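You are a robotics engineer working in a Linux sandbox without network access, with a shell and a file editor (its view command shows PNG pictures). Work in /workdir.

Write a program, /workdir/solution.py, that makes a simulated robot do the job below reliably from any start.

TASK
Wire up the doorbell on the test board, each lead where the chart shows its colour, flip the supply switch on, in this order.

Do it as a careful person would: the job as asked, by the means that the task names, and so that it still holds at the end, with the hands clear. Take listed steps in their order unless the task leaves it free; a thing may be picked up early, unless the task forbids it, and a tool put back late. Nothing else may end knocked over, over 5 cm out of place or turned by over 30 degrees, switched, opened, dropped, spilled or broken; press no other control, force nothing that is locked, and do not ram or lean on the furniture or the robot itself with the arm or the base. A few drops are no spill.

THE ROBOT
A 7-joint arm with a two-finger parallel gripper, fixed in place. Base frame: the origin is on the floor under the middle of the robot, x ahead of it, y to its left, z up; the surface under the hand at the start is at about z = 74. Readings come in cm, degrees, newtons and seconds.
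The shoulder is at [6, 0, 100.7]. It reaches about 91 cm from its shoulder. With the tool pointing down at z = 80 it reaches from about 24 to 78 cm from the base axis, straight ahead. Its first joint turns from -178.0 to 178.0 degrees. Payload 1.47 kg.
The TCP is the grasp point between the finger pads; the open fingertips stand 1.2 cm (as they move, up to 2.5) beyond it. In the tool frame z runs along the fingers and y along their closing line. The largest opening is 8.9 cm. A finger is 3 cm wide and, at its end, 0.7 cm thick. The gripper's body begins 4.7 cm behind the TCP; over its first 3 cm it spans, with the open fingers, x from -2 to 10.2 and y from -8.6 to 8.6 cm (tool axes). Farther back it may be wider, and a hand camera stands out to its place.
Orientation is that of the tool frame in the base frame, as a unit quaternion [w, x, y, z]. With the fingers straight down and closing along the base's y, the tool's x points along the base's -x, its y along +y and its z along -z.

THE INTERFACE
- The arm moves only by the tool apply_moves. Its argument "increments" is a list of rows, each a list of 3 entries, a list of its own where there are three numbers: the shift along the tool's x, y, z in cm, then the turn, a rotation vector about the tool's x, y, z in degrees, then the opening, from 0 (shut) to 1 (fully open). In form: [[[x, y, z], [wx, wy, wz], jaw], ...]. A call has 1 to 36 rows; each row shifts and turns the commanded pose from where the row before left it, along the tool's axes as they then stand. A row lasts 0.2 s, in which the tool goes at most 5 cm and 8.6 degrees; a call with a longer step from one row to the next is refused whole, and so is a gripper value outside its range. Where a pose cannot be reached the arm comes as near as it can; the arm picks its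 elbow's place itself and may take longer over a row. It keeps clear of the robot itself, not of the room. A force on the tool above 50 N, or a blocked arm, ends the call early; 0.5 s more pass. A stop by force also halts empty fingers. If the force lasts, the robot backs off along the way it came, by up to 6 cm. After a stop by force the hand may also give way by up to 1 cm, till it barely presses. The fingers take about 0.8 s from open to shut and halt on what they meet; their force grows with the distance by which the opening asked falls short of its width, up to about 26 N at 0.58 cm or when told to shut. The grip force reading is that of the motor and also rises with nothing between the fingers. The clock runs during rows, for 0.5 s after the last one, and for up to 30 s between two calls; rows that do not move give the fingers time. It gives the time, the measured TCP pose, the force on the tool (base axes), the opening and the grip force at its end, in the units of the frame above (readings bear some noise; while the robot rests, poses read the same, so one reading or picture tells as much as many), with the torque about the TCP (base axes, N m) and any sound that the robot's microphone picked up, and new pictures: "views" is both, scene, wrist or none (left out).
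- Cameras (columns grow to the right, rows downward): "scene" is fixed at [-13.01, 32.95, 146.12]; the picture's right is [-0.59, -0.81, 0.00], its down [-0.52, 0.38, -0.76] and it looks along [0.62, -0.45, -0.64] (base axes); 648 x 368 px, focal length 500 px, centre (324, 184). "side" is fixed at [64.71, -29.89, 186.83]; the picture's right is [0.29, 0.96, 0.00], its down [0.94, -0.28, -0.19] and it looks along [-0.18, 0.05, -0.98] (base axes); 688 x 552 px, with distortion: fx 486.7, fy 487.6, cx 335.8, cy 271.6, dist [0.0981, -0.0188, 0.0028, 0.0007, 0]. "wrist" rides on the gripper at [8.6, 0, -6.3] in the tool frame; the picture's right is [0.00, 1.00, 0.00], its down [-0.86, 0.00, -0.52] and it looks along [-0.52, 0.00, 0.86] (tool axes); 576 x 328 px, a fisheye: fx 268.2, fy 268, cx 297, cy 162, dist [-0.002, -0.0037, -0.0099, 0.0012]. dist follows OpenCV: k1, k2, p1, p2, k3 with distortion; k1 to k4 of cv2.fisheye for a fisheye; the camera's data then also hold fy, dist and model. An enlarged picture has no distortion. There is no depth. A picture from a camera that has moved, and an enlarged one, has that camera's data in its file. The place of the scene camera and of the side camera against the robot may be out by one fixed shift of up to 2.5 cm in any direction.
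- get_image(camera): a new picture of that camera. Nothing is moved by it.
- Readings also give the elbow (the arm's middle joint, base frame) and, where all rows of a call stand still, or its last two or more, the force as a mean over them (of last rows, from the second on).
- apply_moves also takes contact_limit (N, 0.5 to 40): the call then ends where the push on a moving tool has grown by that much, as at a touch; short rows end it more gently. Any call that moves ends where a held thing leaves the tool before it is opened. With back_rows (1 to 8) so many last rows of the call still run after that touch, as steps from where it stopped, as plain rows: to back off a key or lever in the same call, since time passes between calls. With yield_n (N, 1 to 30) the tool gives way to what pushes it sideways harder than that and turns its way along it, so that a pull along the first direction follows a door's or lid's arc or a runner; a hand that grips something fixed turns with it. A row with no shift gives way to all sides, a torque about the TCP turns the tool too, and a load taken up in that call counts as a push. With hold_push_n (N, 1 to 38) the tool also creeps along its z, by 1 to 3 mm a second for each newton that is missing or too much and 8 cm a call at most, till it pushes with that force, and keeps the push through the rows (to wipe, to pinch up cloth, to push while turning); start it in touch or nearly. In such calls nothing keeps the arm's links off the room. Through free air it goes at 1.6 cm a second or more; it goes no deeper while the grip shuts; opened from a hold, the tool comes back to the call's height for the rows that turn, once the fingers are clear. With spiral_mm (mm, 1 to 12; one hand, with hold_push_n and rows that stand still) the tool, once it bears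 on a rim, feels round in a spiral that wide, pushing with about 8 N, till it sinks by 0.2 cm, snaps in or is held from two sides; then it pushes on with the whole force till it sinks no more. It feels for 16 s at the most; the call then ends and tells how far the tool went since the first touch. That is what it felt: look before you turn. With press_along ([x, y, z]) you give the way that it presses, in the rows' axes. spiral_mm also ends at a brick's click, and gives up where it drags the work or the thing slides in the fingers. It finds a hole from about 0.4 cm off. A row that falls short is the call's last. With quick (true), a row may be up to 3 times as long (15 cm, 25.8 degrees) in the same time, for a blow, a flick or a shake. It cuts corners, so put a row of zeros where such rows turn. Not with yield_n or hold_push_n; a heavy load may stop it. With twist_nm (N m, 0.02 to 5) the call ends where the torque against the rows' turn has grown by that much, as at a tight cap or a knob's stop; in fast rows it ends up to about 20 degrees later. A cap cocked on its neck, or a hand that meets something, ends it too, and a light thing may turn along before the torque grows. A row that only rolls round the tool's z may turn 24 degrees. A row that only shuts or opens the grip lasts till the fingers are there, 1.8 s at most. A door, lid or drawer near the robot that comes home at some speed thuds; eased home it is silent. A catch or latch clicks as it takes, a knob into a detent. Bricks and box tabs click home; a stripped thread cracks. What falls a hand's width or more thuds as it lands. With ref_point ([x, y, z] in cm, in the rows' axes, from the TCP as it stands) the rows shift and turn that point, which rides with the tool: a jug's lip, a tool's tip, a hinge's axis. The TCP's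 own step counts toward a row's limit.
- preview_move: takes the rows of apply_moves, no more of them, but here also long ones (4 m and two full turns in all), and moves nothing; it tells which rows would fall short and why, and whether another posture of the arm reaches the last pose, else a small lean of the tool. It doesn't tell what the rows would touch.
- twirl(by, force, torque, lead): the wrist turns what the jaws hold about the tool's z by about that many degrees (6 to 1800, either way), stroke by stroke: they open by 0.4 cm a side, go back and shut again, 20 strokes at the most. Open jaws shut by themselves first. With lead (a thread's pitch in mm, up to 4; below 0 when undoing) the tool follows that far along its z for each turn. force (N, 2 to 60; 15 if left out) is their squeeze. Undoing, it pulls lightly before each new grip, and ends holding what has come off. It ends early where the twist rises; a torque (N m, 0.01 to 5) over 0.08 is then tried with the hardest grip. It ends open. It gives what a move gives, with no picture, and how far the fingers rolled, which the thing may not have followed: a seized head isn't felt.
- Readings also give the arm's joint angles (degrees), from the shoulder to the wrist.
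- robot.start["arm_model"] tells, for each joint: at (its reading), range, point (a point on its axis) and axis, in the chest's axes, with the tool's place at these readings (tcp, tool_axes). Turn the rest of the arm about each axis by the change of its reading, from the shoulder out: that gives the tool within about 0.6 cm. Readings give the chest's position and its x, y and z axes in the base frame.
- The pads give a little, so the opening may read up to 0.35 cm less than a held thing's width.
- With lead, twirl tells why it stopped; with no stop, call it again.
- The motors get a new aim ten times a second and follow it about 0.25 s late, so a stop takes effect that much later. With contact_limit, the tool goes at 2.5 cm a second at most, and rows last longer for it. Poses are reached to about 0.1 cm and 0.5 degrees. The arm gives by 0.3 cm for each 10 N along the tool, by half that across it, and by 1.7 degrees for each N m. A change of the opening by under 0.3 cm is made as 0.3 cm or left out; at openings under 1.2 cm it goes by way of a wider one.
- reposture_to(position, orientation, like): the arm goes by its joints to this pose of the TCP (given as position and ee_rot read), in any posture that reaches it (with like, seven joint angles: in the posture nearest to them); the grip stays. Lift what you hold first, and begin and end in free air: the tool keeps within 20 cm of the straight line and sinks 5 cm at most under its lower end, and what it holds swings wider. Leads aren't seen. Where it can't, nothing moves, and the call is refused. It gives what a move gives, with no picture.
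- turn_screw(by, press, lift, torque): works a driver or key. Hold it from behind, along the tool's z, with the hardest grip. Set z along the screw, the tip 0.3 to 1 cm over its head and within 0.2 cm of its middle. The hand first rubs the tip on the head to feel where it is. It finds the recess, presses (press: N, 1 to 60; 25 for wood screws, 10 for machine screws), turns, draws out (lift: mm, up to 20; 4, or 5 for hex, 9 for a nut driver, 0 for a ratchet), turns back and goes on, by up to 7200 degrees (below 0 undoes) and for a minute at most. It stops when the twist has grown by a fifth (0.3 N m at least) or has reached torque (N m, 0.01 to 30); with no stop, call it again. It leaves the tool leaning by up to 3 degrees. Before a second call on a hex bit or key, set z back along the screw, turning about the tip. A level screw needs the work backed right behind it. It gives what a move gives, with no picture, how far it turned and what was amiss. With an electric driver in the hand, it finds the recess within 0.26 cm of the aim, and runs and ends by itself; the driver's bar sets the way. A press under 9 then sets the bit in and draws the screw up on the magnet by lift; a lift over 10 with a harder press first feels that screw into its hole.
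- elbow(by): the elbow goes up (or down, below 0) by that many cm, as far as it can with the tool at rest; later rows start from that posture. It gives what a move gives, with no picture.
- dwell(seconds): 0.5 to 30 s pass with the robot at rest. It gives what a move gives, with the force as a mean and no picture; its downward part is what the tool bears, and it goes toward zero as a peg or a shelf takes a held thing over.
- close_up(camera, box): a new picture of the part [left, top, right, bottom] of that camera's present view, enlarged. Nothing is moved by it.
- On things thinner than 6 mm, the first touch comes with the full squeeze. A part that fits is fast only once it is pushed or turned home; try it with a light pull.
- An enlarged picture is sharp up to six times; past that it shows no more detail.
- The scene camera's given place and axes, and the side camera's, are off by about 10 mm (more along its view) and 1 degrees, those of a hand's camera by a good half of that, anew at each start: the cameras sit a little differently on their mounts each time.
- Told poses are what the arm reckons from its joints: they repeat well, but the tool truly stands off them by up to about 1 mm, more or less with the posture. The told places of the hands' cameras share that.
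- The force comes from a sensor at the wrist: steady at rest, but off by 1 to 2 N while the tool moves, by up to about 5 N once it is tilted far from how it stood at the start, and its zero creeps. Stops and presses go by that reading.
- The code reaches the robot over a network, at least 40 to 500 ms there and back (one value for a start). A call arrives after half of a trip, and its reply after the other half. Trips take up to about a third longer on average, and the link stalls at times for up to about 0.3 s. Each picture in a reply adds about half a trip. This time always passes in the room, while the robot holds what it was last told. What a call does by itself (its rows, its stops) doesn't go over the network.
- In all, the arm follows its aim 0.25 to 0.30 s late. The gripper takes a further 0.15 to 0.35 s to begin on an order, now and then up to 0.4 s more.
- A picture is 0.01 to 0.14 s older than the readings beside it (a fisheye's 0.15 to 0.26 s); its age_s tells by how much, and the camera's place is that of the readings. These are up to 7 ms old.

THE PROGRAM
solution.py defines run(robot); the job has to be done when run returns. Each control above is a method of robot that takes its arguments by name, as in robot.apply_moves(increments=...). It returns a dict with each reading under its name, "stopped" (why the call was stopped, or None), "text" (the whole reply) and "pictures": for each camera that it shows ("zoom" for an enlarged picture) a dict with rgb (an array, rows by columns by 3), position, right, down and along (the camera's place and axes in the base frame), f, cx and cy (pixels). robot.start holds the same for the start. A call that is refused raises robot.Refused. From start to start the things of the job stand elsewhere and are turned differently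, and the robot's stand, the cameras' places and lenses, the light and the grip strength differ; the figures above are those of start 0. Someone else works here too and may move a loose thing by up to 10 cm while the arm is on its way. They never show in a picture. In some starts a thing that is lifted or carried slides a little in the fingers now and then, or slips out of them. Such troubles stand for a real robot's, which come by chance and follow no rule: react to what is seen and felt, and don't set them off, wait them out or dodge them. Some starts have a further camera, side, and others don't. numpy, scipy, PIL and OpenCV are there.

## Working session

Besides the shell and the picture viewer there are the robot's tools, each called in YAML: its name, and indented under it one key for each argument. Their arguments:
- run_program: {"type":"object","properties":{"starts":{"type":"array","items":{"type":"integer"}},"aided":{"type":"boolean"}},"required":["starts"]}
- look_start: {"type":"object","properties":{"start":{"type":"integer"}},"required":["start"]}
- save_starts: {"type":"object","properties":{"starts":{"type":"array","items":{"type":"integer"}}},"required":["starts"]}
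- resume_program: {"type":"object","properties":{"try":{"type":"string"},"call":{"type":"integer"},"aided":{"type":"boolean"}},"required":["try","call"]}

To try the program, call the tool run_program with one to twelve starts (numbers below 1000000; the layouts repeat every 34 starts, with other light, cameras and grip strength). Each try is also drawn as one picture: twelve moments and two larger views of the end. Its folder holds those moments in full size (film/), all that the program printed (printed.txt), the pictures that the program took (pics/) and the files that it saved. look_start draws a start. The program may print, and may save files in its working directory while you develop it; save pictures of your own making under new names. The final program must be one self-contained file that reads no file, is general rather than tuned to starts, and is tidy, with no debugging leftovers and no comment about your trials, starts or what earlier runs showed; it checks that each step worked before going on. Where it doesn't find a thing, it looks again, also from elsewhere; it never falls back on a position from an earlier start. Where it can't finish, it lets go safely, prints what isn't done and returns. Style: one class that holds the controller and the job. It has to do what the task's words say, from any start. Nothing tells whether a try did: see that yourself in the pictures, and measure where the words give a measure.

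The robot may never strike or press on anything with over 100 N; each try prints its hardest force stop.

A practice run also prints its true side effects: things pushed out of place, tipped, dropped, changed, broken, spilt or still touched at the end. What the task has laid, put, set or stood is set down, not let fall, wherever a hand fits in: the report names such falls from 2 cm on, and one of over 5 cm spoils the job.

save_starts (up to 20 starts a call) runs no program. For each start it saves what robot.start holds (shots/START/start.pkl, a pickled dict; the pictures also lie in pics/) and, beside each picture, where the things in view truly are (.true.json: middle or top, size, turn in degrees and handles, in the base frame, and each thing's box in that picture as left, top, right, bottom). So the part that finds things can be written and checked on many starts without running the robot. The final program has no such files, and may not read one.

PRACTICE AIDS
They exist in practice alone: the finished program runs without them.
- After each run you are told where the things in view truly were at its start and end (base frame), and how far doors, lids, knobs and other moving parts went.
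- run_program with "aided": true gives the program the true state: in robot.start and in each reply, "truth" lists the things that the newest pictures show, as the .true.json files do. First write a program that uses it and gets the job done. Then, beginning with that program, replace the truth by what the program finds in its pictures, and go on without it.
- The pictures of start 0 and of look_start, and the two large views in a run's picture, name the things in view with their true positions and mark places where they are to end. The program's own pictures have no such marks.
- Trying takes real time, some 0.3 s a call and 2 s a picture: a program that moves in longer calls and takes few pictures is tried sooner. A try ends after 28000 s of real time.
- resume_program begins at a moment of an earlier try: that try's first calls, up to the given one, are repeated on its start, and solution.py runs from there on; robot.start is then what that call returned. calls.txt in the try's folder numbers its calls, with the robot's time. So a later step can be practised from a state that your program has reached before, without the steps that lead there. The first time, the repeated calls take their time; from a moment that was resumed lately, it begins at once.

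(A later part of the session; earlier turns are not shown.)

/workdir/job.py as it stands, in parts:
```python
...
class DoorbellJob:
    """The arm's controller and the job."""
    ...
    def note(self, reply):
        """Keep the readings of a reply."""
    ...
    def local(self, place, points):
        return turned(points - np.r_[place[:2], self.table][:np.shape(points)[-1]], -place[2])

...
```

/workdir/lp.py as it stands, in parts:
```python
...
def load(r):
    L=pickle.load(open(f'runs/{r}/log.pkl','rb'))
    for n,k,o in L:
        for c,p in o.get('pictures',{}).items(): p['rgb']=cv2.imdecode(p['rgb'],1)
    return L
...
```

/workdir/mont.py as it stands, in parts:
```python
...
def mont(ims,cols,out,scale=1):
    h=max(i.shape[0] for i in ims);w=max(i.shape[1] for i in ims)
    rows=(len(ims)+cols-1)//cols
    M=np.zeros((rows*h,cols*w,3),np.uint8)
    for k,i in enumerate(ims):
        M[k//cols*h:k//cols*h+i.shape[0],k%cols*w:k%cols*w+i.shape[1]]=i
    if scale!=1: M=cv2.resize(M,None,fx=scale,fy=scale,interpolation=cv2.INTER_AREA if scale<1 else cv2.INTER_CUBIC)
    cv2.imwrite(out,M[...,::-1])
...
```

```bash
cd /workdir && cat src/50_do.py; cat debug.py; cat ed.py
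```

```text
    # ---- Handling the leads ----

    def touch_down(self, pose):
        """Lower the tool till it bears on something, then ease off; how far over the pose that was."""
        self.move(self.raised(pose, 1.8), step=2.0)
        self.move(self.raised(pose, 0.3), step=0.3, contact_limit=5.0)
        if self.pose[2] < pose[2] + 0.45:
            self.move(self.raised(pose, -0.35), step=0.06, contact_limit=4.0)
        height = self.pose[2] - pose[2]
        self.move(self.raised(self.pose, 0.06))
        return height

    def let_go(self, opening=2.8):
        self.grip(opening)
        self.move(self.at_height(self.pose, max(HOVER_HEIGHT + 2.0, self.pose[2] - self.table)), step=2.0)

    def take(self, plan):
        """Look again from close by, then pinch the plug or cable; true if it is between the fingers."""
        self.opening = plan.opening
        if not self.travel(self.at_height(plan.pose, HOVER_HEIGHT)):
            return False
        sight = self.spot_leads(self.close_up(np.r_[plan.spot[:2], self.table], 10.0), plan.spot)
        if plan.rope:
            spots = sight.cables[plan.colour][:, :3]
        else:
            spots = np.array([np.r_[self.world(plug.place, [PLUG_GRIP, 0, 0])[:2], plug.place[2]]
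                              for plug in sight.plugs if plug.colour == plan.colour]).reshape(-1, 3)
        shifts = spots - plan.spot
        distances = np.linalg.norm(shifts[:, :2], axis=1)
        if distances.min(initial=99.0) > 1.5:
            return False
        shift = shifts[distances.argmin()]
        turn = 0.0 if plan.rope else wrap(shift[2])
        pose = plan.pose + [*shift[:2], 0.0, turn, 0.0, 0.0]
        if abs(turn) > 20.0 or self.clearance(pose, plan.opening) < 0.2:
            return False
        if self.touch_down(pose) < (0.25 if plan.rope else 0.6):
            self.grip(0.0)
            low, high = (0.1, 0.9) if plan.rope else (1.0, 1.45 if plan.goal is None else 2.0)
            if low < self.width < high:
                return True
        self.let_go(plan.opening)
        return False

    def carry(self, goal, lowest):
        """Take what is held round the end of the board to over a goal, as low as may be; true if still held."""
        start = self.pose
        side = np.sign(self.local(self.board, start[:2])[1])
        back, front = self.world(self.board, [[14.0, side * 31.0, 0], [-9.0, side * 30.0, 0]])[:, :2]
        paths = []
        for corners in ([], [front], [back], [back, front]):
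            way = np.array([start[:2], *corners, goal[:2]])
            lengths = np.r_[0.0, np.linalg.norm(np.diff(way, axis=0), axis=1).cumsum()]
            track = self.local(self.board, np.linspace(way[:-1], way[1:], 20).reshape(-1, 2))
            berth = box_distance(track, BOARD_BOXES[:1, :, :2])
            detour = lengths[-1] + 20.0 * (min(berth[0], berth[-1], 4.5) - min(berth.min(), 4.5))
            for height in (lowest, lowest + 4.0, lowest + 8.0, TRAVEL_HEIGHT):
                path = [np.r_[point, self.table + height, start[3:] + share * (goal[3:] - start[3:])]
                        for point, share in zip(way, lengths / (lengths[-1] + 1e-6))]
                squeeze = max(0.8 - self.path_clearance(path, self.width), 0.0)
                paths.append((detour + height + 100.0 * squeeze, path))
        path, width = min(paths, key=lambda option: option[0])[1], self.width
        return self.move(*map(self.drawn_in, path), contact_limit=9.0) and self.width > width / 2

    def haul(self, plan):
        """Move a lead so that its plug lies where it can be picked up."""
        plan.pose, goal = self.paired(plan.pose, plan.goal)
        if not self.take(plan):
            return False
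        arrived = self.carry(goal, DRAG_HEIGHT)
        self.last_seen = (self.pose[:2] + plan.spot[:2]) / 2
        self.put_down()
        return arrived

    def put_down(self):
        """Lay what is held on the table at the nearest place with room for the hand."""
        if self.width > 0.1:
            corners = grid([-FINGER_HALF, FINGER_HALF], [-2.1, 2.1], [FINGERTIP]) @ tool_axes(self.pose).T
            shifts = grid(np.arange(-12, 13), np.arange(-12, 13), [0], [0], [0], [0])
            poses = self.at_height(self.pose, 0.2 - corners[:, 2].min()) + shifts
            tight = (self.clearance(poses, 2.8) < 0.5) | (self.footing(poses[:, :2]) < 5.0)
            tight |= stretch(poses) > WRIST_REACH + 0.5
            pose = poses[(np.linalg.norm(shifts, axis=1) + 99.0 * tight).argmin()]
            self.move(np.r_[pose[:2], self.pose[2:]], pose, step=0.5, contact_limit=6.0)
        self.let_go()

    # ---- Plugging in ----

    def spot_pin(self, view, level):
        """Where the held plug's pin seems to end, in the tool's frame, were it at a level; and its seen length."""
        ahead, aside = np.arange(1.2, 7.0, 0.02), np.arange(-0.7, 0.71, 0.02)
        points = view.pose[:3] + grid(-ahead, aside, [level]) @ tool_axes(view.pose).T
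        strip = -self.sample(view, view.tint[..., 1], points).reshape(len(ahead), len(aside))
        strip = cv2.blur(strip, (7, 3))
        ridge = strip[:, 18:-18] - np.maximum(strip[:, :-36], strip[:, 36:])
        row, column = np.unravel_index(cv2.blur(ridge, (13, 25)).argmax(), ridge.shape)
        profile = cv2.blur(ridge, (5, 3))[:, column]
        strength = np.median(profile[max(row - 12, 0):row + 13])
        dim = np.flatnonzero(profile < strength / 2)
        if strength < 0.12 or not (dim > row).any() or not (dim < row).any():
            return None
        root, tip = dim[dim < row].max(), dim[dim > row].min()
        across = strip[root:tip].mean(0)[column:column + 37]
        across = ramp(across, *(across.max() - strength * np.array([0.8, 0.5])))
        return np.array([-ahead[tip], across @ aside[column:column + 37] / across.sum(), level]), ahead[tip] - ahead[root]

    def held_view(self):
        return self.close_up(self.pose[:3] + tool_axes(self.pose) @ [-2.2, 0.0, 1.9], 2.6)

    def spot_mouth(self, view, guess):
        """The middle of the bright ring round a socket's hole, or the guess if it does not show."""
        across = turned([[0, 1, 0], [0, 0, 1]], self.board[2])
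        circle = heading(np.arange(-45, 226, 10)) @ across
        light = np.log(view.rgb[..., 2] + 10.0)

        def score(shifts):
            inner, ring, outer = (self.sample(view, light, (guess + shifts @ across)[:, None] + radius * circle)
                                  for radius in (0.19, 0.29, 0.39))
            return np.clip(ring - np.maximum(inner, outer), 0.0, 0.3).mean(1)

        shifts = grid(*[np.arange(-0.24, 0.25, 0.03)] * 2)
        shift, quality = climb(score, shifts[score(shifts).argmax()], [0.015, 0.015], 2)
        return guess + shift @ across if quality > 0.08 else guess

    def push_in(self, k, seen):
        """Put the held plug into a socket; true once it has snapped home."""
        inward = np.r_[heading(self.board[2]), 0.0]
        mouth, tip = self.world(self.board, SOCKETS[k]), seen + [PIN_BULGE, 0.0, 0.0]
        square = np.r_[0.0, 0.0, 0.0, self.pose[3] + wrap(self.board[2] - self.pose[3]), 0.0, 0.0]

        def at_depth(depth):
            return np.r_[mouth + depth * inward - tool_axes(square) @ tip, square[3:]]

        def depth_now():
            return (self.pose[:3] + tool_axes(self.pose) @ tip - mouth) @ inward

        if not self.move(self.raised(at_depth(-1.5), 0.55), step=1.0, contact_limit=6.0):
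            return False
        view = self.held_view()
        pin = self.spot_pin(view, tip[2])
        if pin is None or abs(pin[0][0] - seen[0]) > 0.4:
            return False
        tip = np.array([tip[0], pin[0][1], tip[2] + 0.65 * (pin[0][0] - seen[0])])
        mouth = self.spot_mouth(view, mouth)
        self.move(at_depth(-0.9), step=0.5)
        self.move(at_depth(-0.4), step=0.3)
        if not self.move(at_depth(0.8), step=0.08, contact_limit=6.0) and depth_now() < 0.25:
            self.stay(3, hold_push_n=10.0, spiral_mm=4.0, press_along=(inward @ tool_axes(self.pose)).tolist())
        self.heard = ""
        if depth_now() > 0.25:
            for limit in (24.0, 30.0, 36.0):
                left = PIN_LENGTH - depth_now()
                self.move(self.pose + np.r_[(left + 0.45) * inward, 0, 0, 0], step=0.06, contact_limit=limit)
                if "snap" in self.heard:
                    return True
        self.move(self.pose - np.r_[(depth_now() + 1.5) * inward, 0, 0, 0], step=0.3)
        return False

    def plug_in(self, plan):
        """Pick up a plug and seat it in the nearer free socket of its colour."""
        free = [k for k, colour in enumerate(self.wiring) if colour == plan.colour and k not in self.seated]
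        k = min(free, key=lambda k: np.linalg.norm(self.world(self.board, SOCKETS[k])[:2] - plan.spot[:2]))
        before = np.r_[self.world(self.board, SOCKETS[k] - [7.0, 0, 0]), self.board[2], 0.0, 0.0]
        plan.pose, before = self.paired(plan.pose, before)
        if not self.take(plan):
            return False
        pin = self.spot_pin(self.held_view(), fingertip(plan.opening) + 0.06 - PLUG_HALF)
        if pin is not None and self.carry(before, CARRY_HEIGHT) and self.push_in(k, pin[0]):
            self.seated.add(k)
            self.let_go(2.6)
            return True
        self.last_seen = self.pose[:2].copy()
        self.put_down()
        return False

    def check_plugs(self):
        """Look down on the sockets and strike from the list any plug that no view shows in its own."""
        missing = set(self.seated)
        body = grid([-3.9, -3.4, -2.9, -2.4], [-0.2, 0.2], [0.3])
        for aside in (0.0, 14.0, -14.0):
            if missing:
                sight = self.look_at(self.world(self.board, [-3.0, aside, 0])[:2], self.board[2], -24.0)
                missing = {k for k in missing if self.sample(
                    sight.view, sight.images[self.wiring[k]], self.world(self.board, SOCKETS[k] + body)).mean() < 0.4}
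        self.seated -= missing

    def wire_up(self):
        for _ in range(45):
            plan = self.next_plan()
            self.last_seen = plan.spot[:2]
            if not (self.plug_in(plan) if plan.goal is None else self.haul(plan)):
                self.misses = np.vstack([self.misses, plan.spot[:2]])
            if not self.unfinished():
                self.check_plugs()
            if not self.unfinished():
                return
        raise RuntimeError("the plugs do not go in")

    # ---- The switch ----

    def lever_is_on(self):
        """Whether the lever's red cap is seen on the ON side."""
        top = self.world(self.board, LEVER_PIVOT + [0, 0, 2.0])
        self.opening = FULL_OPENING
        self.travel(self.viewpoint(top, 22.0, self.board[2]))
        view = self.close_up(top, 5.0)
        red = ramp(view.tint[..., 0], 0.25, 0.6)
        on, off = (self.sample(view, red, self.world(
            self.board, LEVER_PIVOT + np.outer([1.9, 2.3, 2.7], [0, *heading(90 + lean)]))).mean() for lean in (26, -26))
        return on > off + 0.3

    def switch_on(self):
        """Push the lever over with the side of a fingertip, which rises with it."""
        for beyond in (0.0, 0.25, 0.5):
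            if self.lever_is_on():
                break
            stroke = [(2.5, 2.0), (1.75, 2.0), (1.2, 2.3), (0.5, 2.5), (-0.55 - beyond, 2.5 - beyond)]
            poses = np.array([np.r_[self.world(self.board, LEVER_PIVOT + [0, y + 0.65, z + fingertip(0.0)]),
                                    self.pose[3] + wrap(self.board[2] - self.pose[3]), 0.0, 0.0] for y, z in stroke])
            self.grip(0.0)
            if self.travel(self.raised(poses[0], 5.0)) and self.move(poses[0], step=0.5, contact_limit=5.0):
                self.move(*poses[1:], step=0.15, contact_limit=14.0)
            self.move(self.raised(self.pose, 7.0), step=1.0)
        self.switched_on = self.lever_is_on()
        if not self.switched_on:
            raise RuntimeError("the lever does not stay over")

    # ---- The job ----

    def withdraw(self):
        """Let go of anything that is held and take the hand clear."""
        if self.opening == 0.0 and self.width > 0.1:
            self.put_down()
        azimuth = bearing(self.pose[:2] - SHOULDER[:2])
        self.travel(np.r_[SHOULDER[:2] + 36.0 * heading(azimuth), self.table + 30.0, self.pose[3], 0.0, 0.0])

    def run(self):
        try:
            self.find_board()
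            self.read_chart()
            self.wire_up()
            self.switch_on()
            print("The doorbell is wired as charted and the supply is on.")
        except (RuntimeError, self.robot.Refused) as trouble:
            empty = [name for k, name in enumerate(SOCKET_NAMES) if k not in self.seated]
            print(f"Stopped: {trouble}. Not plugged: {', '.join(empty) or 'none'}. The supply is not switched on.")
        self.withdraw()


def run(robot):
    DoorbellJob(robot).run()
def run(robot):
    r=_Proxy(robot); j=DoorbellJob(r); T=open('trace.txt','w'); depth=[0]; states=[]; ev=[]
    def fmt(x):
        if isinstance(x,SimpleNamespace):
            if hasattr(x,'cost'): return f"<{x.colour} cost {x.cost:.0f} rope {x.rope:.0f} at {fmt(np.r_[j.local(j.board,x.pose[:2]),x.pose[3:]].round())} open {x.opening} goal {None if x.goal is None else fmt(j.local(j.board,x.goal[:2]).round())}>"
            if hasattr(x,'plugs'): return '<'+' '.join(f"{p.colour}{fmt(np.r_[j.local(j.board,p.place[:2]),wrap(p.place[2])].round())}{p.quality:.2f}" for p in x.plugs)+'>'
            return 'v'
        if isinstance(x,np.ndarray): return '['+','.join(f'{v:g}' for v in np.round(x.ravel().astype(float),2))+']'
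        if isinstance(x,(tuple,list)): return '('+','.join(map(fmt,x))+')'
        if isinstance(x,(float,np.floating)): return f'{x:.2f}'
        return str(x)
    def wrapm(n):
        f=getattr(j,n)
        def g(*a,**k):
            c0=len(r.log)
            states.append((c0,n,{k:(set(v) if k=='seated' else v.copy() if isinstance(v,np.ndarray) else v) for k,v in vars(j).items() if k not in('robot','lens') and not callable(v)}))
            depth[0]+=1
            try: o=f(*a,**k)
            finally: depth[0]-=1
            T.write(f"{'  '*depth[0]}#{c0}-{len(r.log)-1} {n}{fmt(a) if n not in ('take','plug_in','haul','spot_leads','spot_mouth','carry','touch_down') else ''} -> {fmt(o-a[1] if n=='spot_mouth' else o)} w{j.width:.2f}\n"); T.flush()
            if n in('plug_in','haul'): ev.append(f"{a[0].colour[:3]}{'P' if n=='plug_in' else 'H%d'%a[0].rope}{'' if o else '!'}")
            if n in('take','carry','push_in') and not o: ev.append(f'({n}@{len(r.log)-1})')
            return o
        setattr(j,n,g)
    for n in 'find_board read_chart next_plan spot_leads take touch_down carry haul put_down spot_pin spot_mouth push_in plug_in check_plugs lever_is_on switch_on unwind'.split()+_EXTRA:
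        if hasattr(j,n): wrapm(n)
    try: j.run()
    finally:
        r.save(); _pk.dump(states,open('states.pkl','wb'))
        print(' '.join(ev),'| spirals',sum('spiral_mm' in k for n,k,o in r.log),'real',round(sum(o.get('real',0) for n,k,o in r.log)))
_EXTRA=[]
import glob
def rep(old,new,cnt=1):
    hits=[f for f in sorted(glob.glob('/workdir/src/*.py')) if old in open(f).read()]
    assert len(hits)==1,(len(hits),old[:60])
    s=open(hits[0]).read(); assert cnt==0 or s.count(old)==cnt,(s.count(old),old[:60])
    open(hits[0],'w').write(s.replace(old,new))
def method(name,new):
    import re
    for f in sorted(glob.glob('/workdir/src/*.py')):
        s=open(f).read(); m=re.search(rf'^    def {name}\(.*?(?=^    def |^    # ----|^    @|^\S|\Z)',s,re.S|re.M)
        if m:
            tail=m.group(0)[len(m.group(0).rstrip('\n')):]
            open(f,'w').write(s[:m.start()]+(new.strip('\n')+tail if new else '')+s[m.end():]); return
    raise KeyError(name)
```

```bash
cd /workdir && cat proxy.py lc.py lp.py st.py tr.sh build.py; ls runs; ls runs/010* | head -40
```

```text
import pickle as _pk, time as _tm, traceback as _tb
class _Proxy:
    def __init__(s,r):
        s.r=r; s.start=r.start; s.Refused=r.Refused; s.log=[('start',{},r.start)]
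    def __getattr__(s,n):
        def f(**k):
            t=_tm.time()
            try: o=getattr(s.r,n)(**k)
            except s.r.Refused as e:
                s.log.append((n,k,{'refused':str(e)})); print('#',len(s.log)-1,n,'REFUSED',e); raise
            o['real']=_tm.time()-t
            s.log.append((n,k,o)); return o
        return f
    def save(s):
        out=[]
        for n,k,o in s.log:
            o=dict(o)
            if 'pictures' in o: o['pictures']={c:dict(p,rgb=cv2.imencode('.png',p['rgb'])[1]) for c,p in o['pictures'].items()}
            out.append((n,k,o))
        _pk.dump(out,open('log.pkl','wb'))
import sys,pickle,numpy as np
r,rg=sys.argv[1].split(':'); lo,hi=map(int,rg.split('-'))
L=pickle.load(open(f'runs/{r}/log.pkl','rb')); S=pickle.load(open(f'runs/{r}/states.pkl','rb'))[-1][2]
from job import *
from types import SimpleNamespace as NS
j=DoorbellJob(NS(start=L[0][2])); j.board=S['board']; j.table=S['table']
f=lambda x,n=2:'['+','.join(f'{v:g}' for v in np.round(x,n))+']'
for i,(n,k,o) in enumerate(L[:hi+1]):
    if 'position' in o and n!='close_up': j.heard=''; j.note(o)
    if i<lo: continue
    if n=='close_up' or 'position' not in o: print(i,n); continue
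    x=[l for l in o['text'].splitlines() if 'went since' in l or 'short' in l]
    print(i,n[:5],len(k.get('increments',[])),{a[:7]:b for a,b in k.items() if a in('contact_limit','hold_push_n')} or '',f(j.local(j.board,j.pose[:3])),f(wrap(j.pose[3:]),1),'F',f(o['force'],0),'w',o['gripper_width'],'j7',round(j.joints[6]),'el',round(o['elbow'][2]),(o['stopped'] or '')[:int(sys.argv[2]) if len(sys.argv)>2 else 30],j.heard,*[y[:90] for y in x])
import pickle,sys,cv2,glob,numpy as np
from mont import mont
def load(r):
    L=pickle.load(open(f'runs/{r}/log.pkl','rb'))
    for n,k,o in L:
        for c,p in o.get('pictures',{}).items(): p['rgb']=cv2.imdecode(p['rgb'],1)
    return L
if __name__=='__main__':
    cols,sc=int(sys.argv[1]),float(sys.argv[2]); ims=[]
    for a in sys.argv[3:]:
        r,*sel=a.split(':'); L=load(r)
        lo,hi=0,9999; want=None
        if sel and '-' in sel[0]: lo,hi=map(int,sel[0].split('-'))
        elif sel: want=list(map(int,sel[0].split(',')))
        for i,(n,k,o) in enumerate(L):
            for c,p in o.get('pictures',{}).items():
                if c in('zoom','wrist') and lo<=i<=hi and (want is None or i in want):
                    im=p['rgb'].copy(); cv2.putText(im,f'{r[9:]}:{i}',(5,35),0,1.2,(255,255,0),3); ims.append(im)
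    mont(ims,cols,'v/a.png',sc)
import glob,re,sys,os
for r in sorted(glob.glob('runs/'+sys.argv[1])):
    T=open(r+'/trace.txt').read().splitlines(); out=[]; pins=[]; mz=''
    for l in T:
        m=re.search(r'#\d+-(\d+) spot_pin.*-> (?:\(\[(.*?),(.*?),.*\],(.*?)\)|None) w(.*)',l)
        if ' take ' in l: pins=[]; mz=''
        if m: pins.append(m.groups())
        m=re.search(r'spot_mouth -> \[.*,(.*)\]',l)
        if m: mz=m[1]
        if 'push_in' in l and len(pins)==2:
            a,b=pins
            if b[1] is None: out.append(f'{b[0]}:None'); continue
            dt,dl=float(a[1])-float(b[1]),float(b[3])-float(a[3])
            out.append((f'{b[0]}:{dt:+.2f},{dl:+.2f}' if max(abs(dt),abs(dl))>0.1 else '.')+(f'(len{a[3]})' if abs(float(a[3])-1.1)>0.15 else '')+('' if 'True' in l else '!'))
    print(r[14:],*out)
#!/bin/bash
# tr.sh run lo hi
awk -v lo=$2 -v hi=$3 '{s=$1; sub(/#/,"",s); split(s,a,"-"); if (a[2]+0>=lo && a[2]+0<=hi) print}' runs/$1/trace.txt | grep -vE " (plug_in|haul|put_down\(\)|unwind.*|spot_mouth) ->" | sed 's/^ *//' | cut -c1-${4:-150}
import glob,sys
src=''.join(open(f).read() for f in sorted(glob.glob('src/*.py')))
open('job.py','w').write(src)
if len(sys.argv)>1:
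    open('solution.py','w').write(src+''.join('\n'+open(f).read() for f in sys.argv[1:] if f!='final'))
003_start0
004_start0
005_start0
006_start13
007_start10
007_start26
007_start28
007_start5
008_start1
008_start10
008_start11
008_start12
008_start2
008_start22
008_start25
008_start26
008_start3
008_start31
008_start7
008_start9
009_start0
009_start28
009_start3
010_start10
010_start11
010_start12
010_start17
010_start22
010_start25
010_start26
010_start3
010_start31
010_start5
010_start7
010_start9
runs/010_start10:
calls.txt
film
film.png
log.pkl
pics
printed.txt
solution.py
states.pkl
trace.txt

runs/010_start11:
calls.txt
film
film.png
log.pkl
pics
printed.txt
solution.py
states.pkl
trace.txt

runs/010_start12:
calls.txt
film
film.png
log.pkl
pics
printed.txt
solution.py
states.pkl
trace.txt

runs/010_start17:
calls.txt
film
film.png
log.pkl
pics
printed.txt
```

View /workdir/start0/pics/000_side.png

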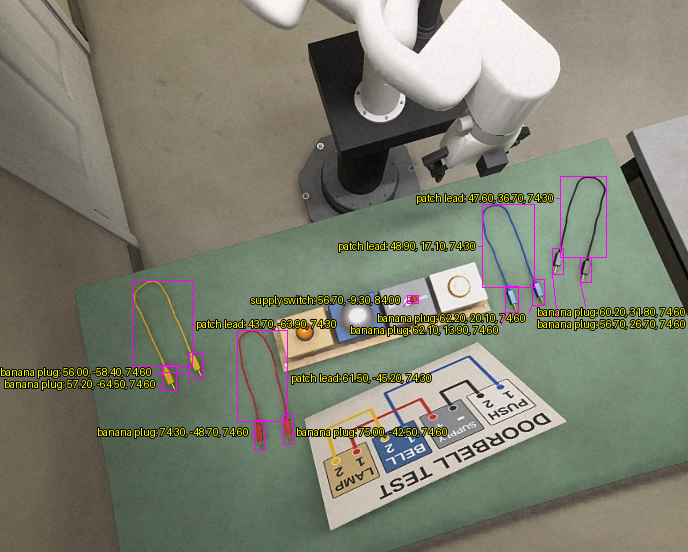

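```bash
cd /workdir && ls runs/010_start10/film; for r in runs/010*; do echo -n "${r:14}: "; tail -n 3 $r/printed.txt | grep spirals | cut -c1-900; done; python3 st.py '010*'; cat mont.py
```

```text
00_0s.png
01_23s.png
02_59s.png
03_91s.png
04_133s.png
05_173s.png
06_216s.png
07_288s.png
08_359s.png
09_460s.png
10_577s.png
11_695s.png
10: bluP bluP blaH16 blaP blaP yelH5 yelP yelP redH9 redP redH9 (take@280) redP! redP | spirals 4 real 639
11: bluP (push_in@62) bluP! (take@80) bluP! bluH5 (take@110) bluP! (take@123) bluP! bluH4 (take@155) bluP! (take@168) bluP! (take@182) bluH5! bluH12 (take@212) bluP! (take@225) bluP! (carry@239) bluH7! bluH5 (take@272) bluP! (take@285) bluP! bluH5 bluH4 (take@332) bluP! (take@345) bluP! bluH7 bluP blaP blaP redH8 redP redH8 redP yelH0 yelP yelH14 yelP | spirals 6 real 1060
12: redH8 redP redP yelH15 yelP yelP blaP blaP bluH8 bluP bluH16 (carry@286) bluH6! (carry@303) bluH11! (carry@318) bluH12! (carry@335) bluH9! bluH8 (take@361) bluP! bluH4 (take@382) bluP! (take@388) bluP! (carry@400) bluH8! (carry@415) bluH10! (carry@430) bluH12! (carry@445) bluH15! (carry@460) bluH12! (carry@475) bluH7! (carry@492) bluH17! (carry@509) bluH5! (carry@524) bluH8! (carry@541) bluH10! (take@559) bluH6! bluP | spirals 2 real 1071
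17: bluP bluP redH11 (take@106) blaP! redH8 redP (take@158) redH4! redH7 (take@185) redH4! redH7 redP yelH5 (push_in@265) yelP! (take@274) yelH0! yelH0 yelP (take@328) yelP! yelH5 (take@356) yelP! (take@369) yelP! (take@381) yelH11! (carry@393) yelH14! (take@409) yelP! (take@422) yelP! yelH5 (take@450) yelP! yelH5 (take@478) yelP! (take@491) yelP! yelH4 yelH4 yelH4 yelH4 (take@564) yelP! (take@577) yelP! yelH5 yelH6 (take@620) yelP! (take@633) yelP! yelH7 (take@665) yelP! yelH4 (take@693) yelP! yelH4 (carry@720) yelH14! | spirals 0 real 1251
22: bluP bluP blaP blaP yelP yelP redP redP | spirals 2 real 560
25: bluP bluP blaP (push_in@117) blaP! (push_in@144) blaP! (push_in@169) blaP! (carry@186) blaH5! (take@198) blaH12! (carry@210) blaH14! (carry@225) blaH13! (take@240) blaH11! blaH12 blaH8 (take@283) blaP! blaH8 (take@313) blaP! (take@326) blaP! (carry@340) blaH8! blaH7 blaP redH0 redP (take@448) redH10! redH0 (push_in@495) redP! (push_in@524) redP! redH6 (push_in@567) redP! redH6 (push_in@611) redP! redH5 (push_in@644) redP! redH6 redH5 (push_in@698) redP! redH5 redH7 redH5 (push_in@768) redP! redH5 redH6 redH5 redH5 (push_in@857) redP! redH5 | spirals 7 real 1705
26: redP redH10 redH5 redP blaP blaP bluH0 bluP bluH0 bluP (push_in@269) yelP! yelP yelH4 yelP | spirals 0 real 735
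3: redP redP yelH12 yelP yelP blaP (push_in@192) blaP! (carry@207) blaH12! blaH0 blaP bluP (carry@293) bluH11! (carry@310) bluH11! (push_in@332) bluP! (push_in@359) bluP! (take@376) bluH6! (take@389) bluP! (take@402) bluP! bluH8 (take@432) bluP! (take@445) bluP! bluH5 (take@475) bluP! bluP! (carry@503) bluH12! (take@512) bluH15! bluP! (take@541) bluH13! (take@547) bluH16! (carry@559) bluH10! (take@575) bluH8! (take@588) bluH13! (take@600) bluH7! (push_in@617) bluP! (take@633) bluP! (carry@645) bluH7! (take@663) bluH18! bluH5 (take@693) bluP! (take@706) bluP! bluH4 (take@736) bluP! (take@749) bluP! bluH5 (take@779) bluP! | spirals 4 real 1502
31: bluP bluH0 (take@67) bluH10! bluH6 bluH4 bluH7 bluH5 bluH7 bluH4 bluH5 (take@186) bluH6! bluH9 bluH6 bluP blaP (take@279) blaH0! blaH0 blaP redH0 redP (take@382) redH6! (carry@400) redH9! redP yelH8 yelP yelH5 yelP | spirals 0 real 1124
5: (take@24) redP! yelP yelP (push_in@95) redP! (take@106) redP! (take@119) redP! (push_in@156) bluP! bluP bluH0 (take@206) bluP! (take@212) bluP! bluH4 (take@233) bluP! (take@239) bluP! (take@251) bluH4! (carry@265) bluH10! bluH12 (take@291) bluP! bluH5 bluP (push_in@365) blaP! (push_in@390) blaP! (push_in@415) blaP! blaP blaP redH0 (take@524) redP! redH4 redP! redP! redH4 redP! redP! redH5 redP! redH5 redP! redP! (carry@732) redH5! redP! redP! (carry@783) redH5! redP! (take@817) redP! (take@830) redP! | spirals 6 real 1390
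7: bluH8 bluP bluP blaH7 blaP blaH0 blaP redH0 redP (take@225) redH0! (take@238) redH7! (take@244) redH20! (take@250) redH24! redH25 redH11 redP yelH11 (take@334) yelP! yelP yelH0 yelP | spirals 1 real 811
9: redP (take@54) redH8! redP yelP yelH4 yelP blaH4 (push_in@198) blaP! blaP blaH6 blaH5 blaP bluH17 bluP (push_in@346) bluP! (take@357) bluH10! (take@372) bluH11! (take@378) bluH20! (take@386) bluH8! (carry@400) bluH22! bluH13 (take@435) bluH6! (take@441) bluH9! (take@447) bluH11! bluH0 bluP | spirals 6 real 978
10 . . . . . . . .
11 . 62:-0.50,-0.50! 381:+0.26,+0.10 406:+0.18,+0.20 . . . . .
12 . . . . . . . .
17 . . . . 258:+0.24,+0.18! .
22 . . . . . . . .
25 . 61:+0.18,+0.14 . .! .(len0.42)! .(len0.48)! . . .! .! .(len0.62)! .(len0.58)! 698:+2.06,+0.00(len0.46)! .(len0.64)! .(len0.86)!
26 . . . . . . 262:+0.20,+0.20! . .
3 . . . . 159:+0.12,+0.00 185:+0.14,+0.14! . 274:+0.18,+0.14 332:+0.52,+0.46! .(len0.54)! 617:None
31 . 235:+0.12,+0.04 . 313:+0.08,+0.12 . . . .
5 . . 88:+0.06,+0.14! 149:+0.24,+0.26! . 323:-0.14,-0.04 358:+0.24,+0.26! .(len0.84)! .(len0.76)! .(len0.72) .
7 . . . . . . . .
9 . . . . .! . . . 346:+0.60,+0.22! .
import pickle,sys,cv2,numpy as np
def mont(ims,cols,out,scale=1):
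    h=max(i.shape[0] for i in ims);w=max(i.shape[1] for i in ims)
    rows=(len(ims)+cols-1)//cols
    M=np.zeros((rows*h,cols*w,3),np.uint8)
    for k,i in enumerate(ims):
        M[k//cols*h:k//cols*h+i.shape[0],k%cols*w:k%cols*w+i.shape[1]]=i
    if scale!=1: M=cv2.resize(M,None,fx=scale,fy=scale,interpolation=cv2.INTER_AREA if scale<1 else cv2.INTER_CUBIC)
    cv2.imwrite(out,M[...,::-1])
if __name__=='__main__':
    for cam in ['scene','wrist','side']:
        for a in (0,12,24):
            ims=[]
            for i in range(a,min(a+12,34)):
                s=pickle.load(open(f'shots/{i}/start.pkl','rb'))
                if cam in s['pictures']:
                    im=s['pictures'][cam]['rgb'].copy()
                    cv2.putText(im,str(i),(5,25),0,0.8,(255,255,0),2); ims.append(im)
            mont(ims,3,f'v/m_{cam}_{a}.png')
```

```bash
cd /workdir && python3 -c "
import glob,cv2
from mont import mont
ims=[]
for r in sorted(glob.glob('runs/010*')):
    im=cv2.imread(sorted(glob.glob(r+'/film/*.png'))[-1])[...,::-1].copy(); cv2.putText(im,r[14:],(5,25),0,0.8,(255,255,0),2); ims.append(im)
print(ims[0].shape)
mont(ims,3,'v/a.png',1)
"
```

```text
(400, 640, 3)
```

View /workdir/v/a.png

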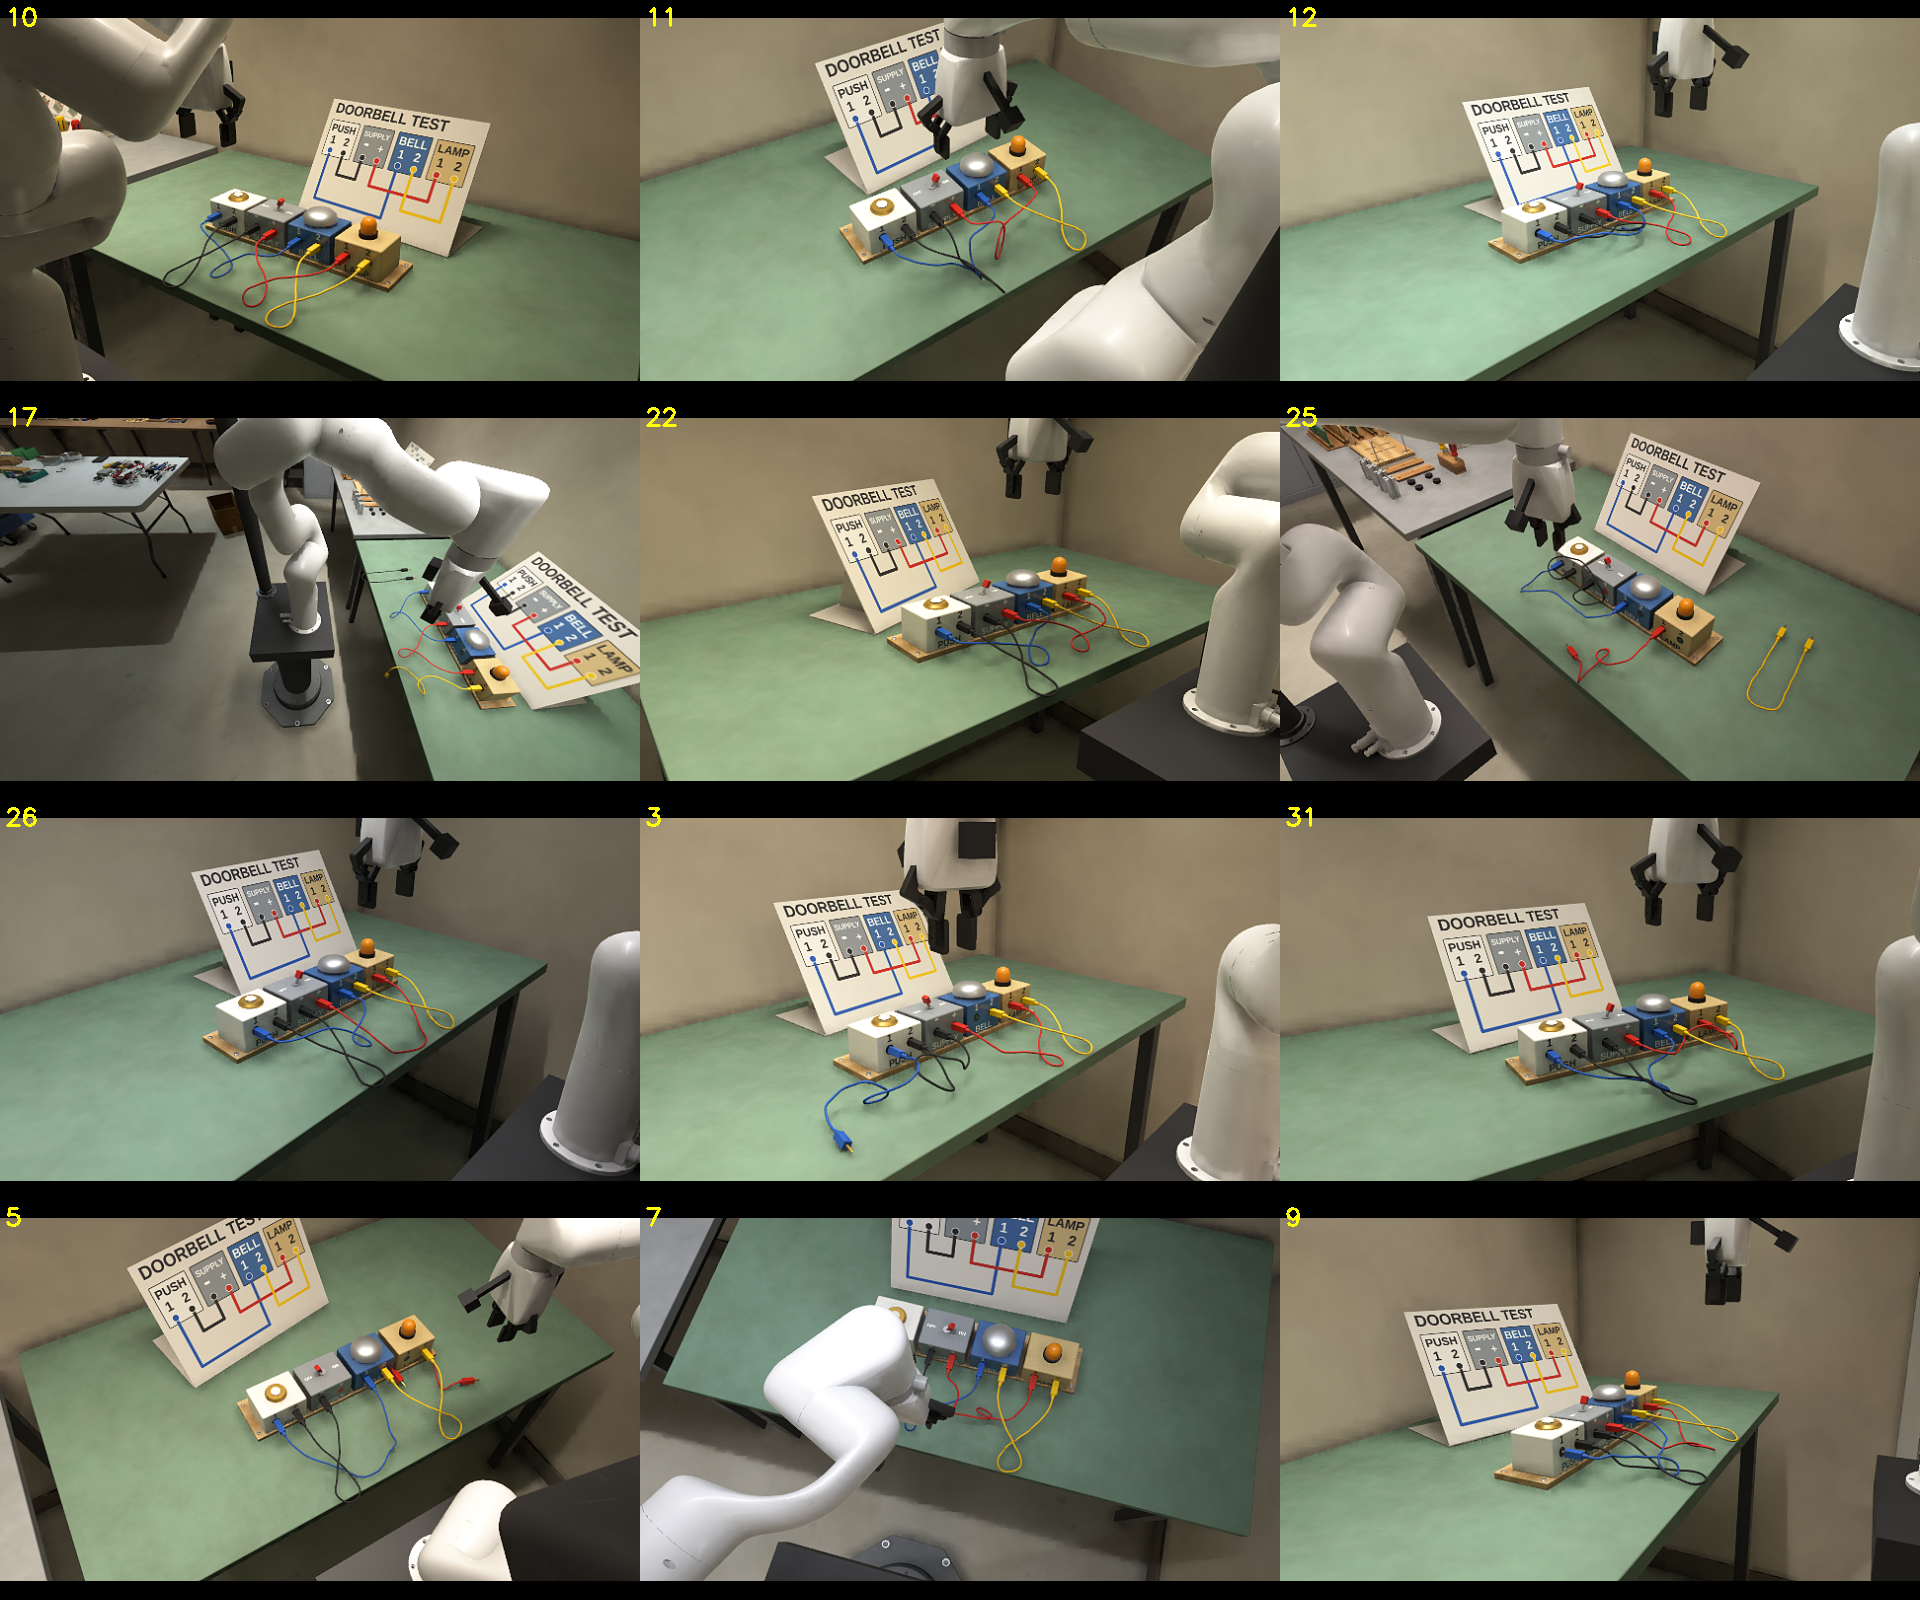

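```bash
cd /workdir && for a in 5:148-156 17:257-265 26:261-269 3:184-192 25:109-117 9:190-198; do echo == $a; python3 lc.py 010_start$a 12 | grep -v close_up | sed 's/ j7.*el [0-9]*//; s/apply //; s/{.contact.: /c/; s/}//'; done
```

```text
== 5:148-156
148 dwell 0  [-5.37,19.47,7.4] [-0.1,0.2,0.1] F [-0,0,0] w 1.29  
150 3  [-4.91,19.44,6.71] [-0.1,0,-0.3] F [-0,-0,0] w 1.29  
151 3  [-4.3,19.48,6.62] [0.3,-0.1,0.5] F [-0,-0,0] w 1.29  
152 16 c6.0 [-3.46,19.52,6.68] [0,-0.3,-0.1] F [-1,0,0] w 1.29 stopped in r 
153 31 c24.0 [-3.13,19.5,6.46] [0.1,-1.1,-0.2] F [0,0,-2] w 1.29 stopped in r 
154 26 c30.0 [-2.99,19.52,6.38] [0.4,-1.8,-0.6] F [-27,-1,7] w 1.29  
155 24 c36.0 [-1.78,19.51,6.11] [0.4,-2.4,-0.6] F [-29,-2,4] w 1.29  
156 13  [-3.84,19.59,6.48] [0.1,0.1,-0.3] F [-0,-0,0] w 1.29  
== 17:257-265
257 dwell 0  [-5.58,-19.49,7.34] [-0.1,0.1,0.3] F [-0,-1,1] w 1.32  
259 3  [-5.06,-19.55,6.75] [-0.1,0,-0.2] F [-0,-1,0] w 1.32  
260 3  [-4.62,-19.5,6.72] [0.2,-0.1,0.2] F [0,-1,0] w 1.32  
261 18 c6.0 [-3.47,-19.52,6.7] [0.1,-0.2,0.2] F [-6,-0,2] w 1.32  
262 28 c24.0 [-2.71,-19.56,6.75] [0.1,-1,0.5] F [-22,7,9] w 1.32  
263 16 c30.0 [-2.07,-19.53,6.43] [-0.1,-1.6,0.5] F [-26,6,6] w 1.32  
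264 5 c36.0 [-1.96,-19.54,6.4] [-0.1,-1.7,0.6] F [-27,6,6] w 1.29  
265 14  [-4.05,-19.52,6.62] [0.2,0.1,-0] F [0,-1,1] w 1.29  
== 26:261-269
261 dwell 0  [-5.47,-19.53,7.46] [-0.1,-0.1,-0] F [-1,0,-0] w 1.29  
263 3  [-4.9,-19.47,6.73] [-0.1,-0.1,-0] F [-1,0,-0] w 1.29  
264 3  [-4.36,-19.5,6.76] [0.3,0.2,-0.5] F [-1,0,-0] w 1.29  
265 16 c6.0 [-3.35,-19.5,6.72] [-0.3,-0.2,0.3] F [-5,-0,-1] w 1.29  
266 28 c24.0 [-2.53,-19.53,6.73] [-0.2,-1.1,0.6] F [-24,4,9] w 1.33  
267 15 c30.0 [-2.05,-19.52,6.43] [-0.2,-1.7,0.7] F [-26,4,6] w 1.29  
268 8 c36.0 [-1.84,-19.54,6.36] [-0.2,-1.9,0.7] F [-28,4,6] w 1.29  
269 13  [-3.91,-19.45,6.62] [-0.2,0.1,0.3] F [-0,1,-0] w 1.29  
== 3:184-192
184 dwell 0  [-5.59,8.16,7.46] [0,-0.1,-0.1] F [-0,-0,-0] w 1.29  
186 3  [-4.95,8.11,6.75] [0,-0.1,-0.1] F [-0,-0,-0] w 1.29  
187 3  [-4.42,8.09,6.63] [-0,0.5,-0.1] F [-0,-0,-0] w 1.29  
188 16 c6.0 [-3.43,8.14,6.69] [-0.5,-0.2,-0.1] F [-1,0,0] w 1.29 stopped in r 
189 29 c24.0 [-2.67,8.13,6.71] [-0.6,-1.6,0.1] F [-1,-0,0] w 1.29 stopped in r 
190 17 c30.0 [-2.53,8.17,6.57] [-0.6,-2.5,0.1] F [-20,0,8] w 1.29  
191 15 c36.0 [-2.17,8.14,6.34] [-0.5,-3.1,0.2] F [-28,1,8] w 1.29  
192 12  [-4.16,8.2,6.52] [-0.6,-1.1,0.1] F [0,-0,-0] w 1.29  
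== 25:109-117
109 dwell 0  [-5.4,8.11,7.43] [0.2,-0.2,0.1] F [0,-0,1] w 1.29  
111 3  [-4.82,8.08,6.83] [-0.3,0.2,0.1] F [1,0,1] w 1.29  
112 3  [-4.38,8,6.83] [-0.3,0.2,0.1] F [0,-0,0] w 1.29  
113 17 c6.0 [-3.42,8.07,6.74] [0.2,-0.2,-0.2] F [-1,0,0] w 1.29 stopped in r 
114 30 c24.0 [-2.76,8.06,6.77] [0.2,-0.9,-0.2] F [-0,-0,0] w 1.29 stopped in r 
115 20 c30.0 [-2.69,8.07,6.81] [0.1,-1.4,0] F [-26,0,12] w 1.29  
116 19 c36.0 [-2,8.06,6.42] [0.1,-2.5,0.1] F [-30,2,9] w 1.29  
117 13  [-3.82,7.99,6.64] [0.2,-0,-0.1] F [0,-0,0] w 1.29  
== 9:190-198
190 dwell 0  [-5.65,14.71,7.43] [0.2,0.2,-0] F [-0,0,-0] w 1.27  
192 3  [-4.99,14.66,6.8] [0.2,-0.1,-0.2] F [-0,0,-1] w 1.27  
193 3  [-4.44,14.77,6.79] [0.2,-0.1,-0.2] F [0,0,-1] w 1.27  
194 16 c6.0 [-3.45,14.67,6.7] [0.3,-0.2,0.5] F [-3,1,-2] w 1.27  
195 29 c24.0 [-2.66,14.72,6.8] [-0,-1.4,0.1] F [-2,0,0] w 1.33 stopped in r 
196 16 c30.0 [-2.57,14.73,6.79] [-0.1,-2.2,-0.3] F [-21,-4,10] w 1.33  
197 15 c36.0 [-2.21,14.74,6.49] [-0.1,-3.1,-0.3] F [-27,-5,9] w 1.33  
198 12  [-4.23,14.75,6.54] [-0,-1.3,0] F [0,0,-1] w 1.27  
```

```bash
cd /workdir && cat > ins.py <<'E'
import sys,pickle,glob,numpy as np
from job import *
from types import SimpleNamespace as NS
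for r in sorted(glob.glob('runs/'+sys.argv[1])):
    L=pickle.load(open(f'{r}/log.pkl','rb')); S=pickle.load(open(f'{r}/states.pkl','rb'))[-1][2]
    j=DoorbellJob(NS(start=L[0][2])); j.board=S['board']; j.table=S['table']
    line=''
    for i,(n,k,o) in enumerate(L):
        if 'position' not in o or n=='close_up': continue
        j.heard=''; prev=j.local(j.board,j.pose[:3]),j.pose[4]; j.note(o)
        c=k.get('contact_limit',0)
        if c>=24:
            p=j.local(j.board,j.pose[:3])
            if c==24: line+=f"\n{r[14:]}:{i} {'S' if 'spiral_mm' in L[i-1][1] else 's' if L[i-1][2]['stopped'] else '-'} {prev[0][0]:.2f},{prev[0][2]:.2f},{prev[1]:.1f}"
            line+=f" | {p[0]:.2f},{p[2]:.2f},{j.pose[4]:.1f} F{o['force'][0]:.0f},{o['force'][1]:.0f},{o['force'][2]:.0f}{'*' if 'snap' in j.heard else ''}"
    print(line,end='')
E
python3 ins.py '010_start22'; python3 ins.py '010_start5'; python3 ins.py '010_start25'; echo; python3 - <<'E'
import pickle
L=pickle.load(open('/workdir/runs/010_start5/log.pkl','rb'))
for i in (152,153,154): print(L[i][2]['text'][:700]); print()
E
```

```text
22:42 - -3.39,6.77,-0.0 | -2.06,6.77,-0.3 F-11,-0,1*
22:69 S -2.55,6.97,-1.3 | -1.97,6.93,-1.6 F-12,-2,7*
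22:92 - -3.46,6.85,-0.2 | -2.22,6.86,-0.6 F-16,-3,7*
22:118 - -3.39,6.80,0.2 | -2.18,6.83,-0.2 F-17,-0,8*
22:152 - -3.30,6.85,0.0 | -2.08,6.87,-0.3 F-14,2,6*
22:175 s -3.46,6.83,0.0 | -2.15,6.84,-0.2 F-11,-2,7*
22:200 - -3.35,6.81,0.1 | -2.14,6.84,-0.3 F-15,1,7*
22:224 S -2.57,7.04,-1.6 | -1.95,6.95,-2.2 F-17,-2,9*
5:45 s -3.34,6.80,-0.0 | -2.17,6.81,-0.3 F-10,2,3*
5:69 S -2.68,6.93,-1.5 | -2.09,6.82,-1.9 F-12,1,5*
5:92 s -3.49,6.73,-0.1 | -2.71,6.76,-1.0 F-20,3,9 | -2.23,6.44,-1.8 F-24,3,6 | -2.02,6.37,-2.1 F-28,4,6
5:153 s -3.46,6.68,-0.3 | -3.13,6.46,-1.1 F0,0,-2 | -2.99,6.38,-1.8 F-27,-1,7 | -1.78,6.11,-2.4 F-29,-2,4
5:181 S -2.61,6.93,-1.8 | -1.88,6.80,-2.4 F-9,0,2*
5:328 S -2.63,6.94,-0.8 | -2.09,6.91,-1.3 F-14,0,6*
5:362 s -3.43,6.67,-0.1 | -2.82,6.65,-1.0 F-1,-0,0 | -2.79,6.65,-1.3 F-24,-1,10 | -2.02,6.26,-1.8 F-28,-0,6
5:440 S -3.22,7.02,-1.0 | -2.26,6.62,-2.3 F-25,-14,2 | -1.66,6.60,-2.4 F-35,-15,6*
5:470 - -3.50,6.80,-0.2 | -2.07,6.82,-0.5 F-8,-0,-2*
25:42 - -3.38,6.84,-0.3 | -2.15,6.85,-0.5 F-13,0,5*
25:65 s -3.35,6.81,-0.2 | -2.12,6.83,-0.7 F-14,1,8*
25:89 S -2.60,6.95,-1.1 | -2.07,6.94,-1.7 F-13,-3,6*
25:114 s -3.42,6.74,-0.2 | -2.76,6.77,-0.9 F-0,-0,0 | -2.69,6.81,-1.4 F-26,0,12 | -2.00,6.42,-2.5 F-30,2,9
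25:379 s -3.57,6.83,-0.1 | -2.07,6.81,-0.5 F-9,0,0*
25:432 s -3.43,6.86,-0.2 | -2.20,6.87,-0.6 F-17,2,8*
25:492 s -3.32,6.79,0.1 | -2.36,6.84,-0.6 F-17,-0,8 | -2.15,6.65,-1.9 F-27,-1,10 | -1.84,6.47,-2.2 F-32,-0,10
25:521 - -2.84,6.80,-0.2 | -1.86,6.84,-1.0 F-17,0,5 | -1.81,6.85,-1.1 F-29,1,11 | -1.75,6.84,-1.7 F-43,1,17
25:564 S -3.23,7.23,-3.5 | -3.21,7.25,-4.2 F-1,0,0 | -3.07,7.05,-4.5 F-0,-0,-2 | -2.54,6.72,-5.3 F-32,4,5
clock: 381.5
position: [44.02, 13.54, 80.74]
ee_rot: [-0.003, 0.0, 1.0, -0.001]
force: [-1.0, 0.0, 0.2]
torque: [0.02, -0.07, 0.0]
gripper_width: 1.29
gripper_force: 27.7
joint angles: [-0.5, 4.4, 19.9, 141.9, -2.5, 34.4, -158.5]
elbow: [13.2, 1.7, 129.5]
joints allow a turn about the tool's z of: [330.0, -20.0]
chest position: [-0.01, 0.01, 100.7]
chest axes: [[1.0, 0.0, 0.0], [0.0, 1.0, 0.0], [0.0, 0.0, 1.0]]
stopped in row 14: the force on the tool changed by as much as was asked; the commanded pose now lies on the row's line, as far along as the tool got

clock: 387.4
position: [44.35, 13.52, 80.52]
ee_rot: [-0.01, -0.001, 1.0, -0.002]
force: [0.1, 0.1, -2.1]
torque: [0.01, 0.15, 0.0]
gripper_width: 1.29
gripper_force: 27.5
joint angles: [-0.6, 5.7, 19.8, 140.6, -3.1, 35.2, -158.4]
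elbow: [13.81, 1.71, 129.41]
joints allow a turn about the tool's z of: [330.0, -20.0]
chest position: [-0.0, 0.01, 100.7]
chest axes: [[1.0, 0.0, -0.0001], [0.0, 1.0, 0.0], [0.0001, 0.0, 1.0]]
stopped in row 25: the force on the tool changed by as much as was asked; the commanded pose now lies on the row's line, as far along as the tool got

clock: 393.6
position: [44.49, 13.54, 80.44]
ee_rot: [-0.016, -0.003, 1.0, -0.005]
force: [-27.0, -1.4, 6.7]
torque: [0.0, 0.36, -0.08]
gripper_width: 1.29
gripper_force: 27.8
joint angles: [-0.6, 6.6, 19.7, 139.4, -3.8, 36.3, -158.2]
elbow: [14.29, 1.69, 129.2]
joints allow a turn about the tool's z of: [340.0, -20.0]
chest position: [-0.05, -0.0, 100.69]
chest axes: [[1.0, 0.0, 0.0007], [0.0, 1.0, 0.0001], [-0.0007, -0.0001, 1.0]]
```

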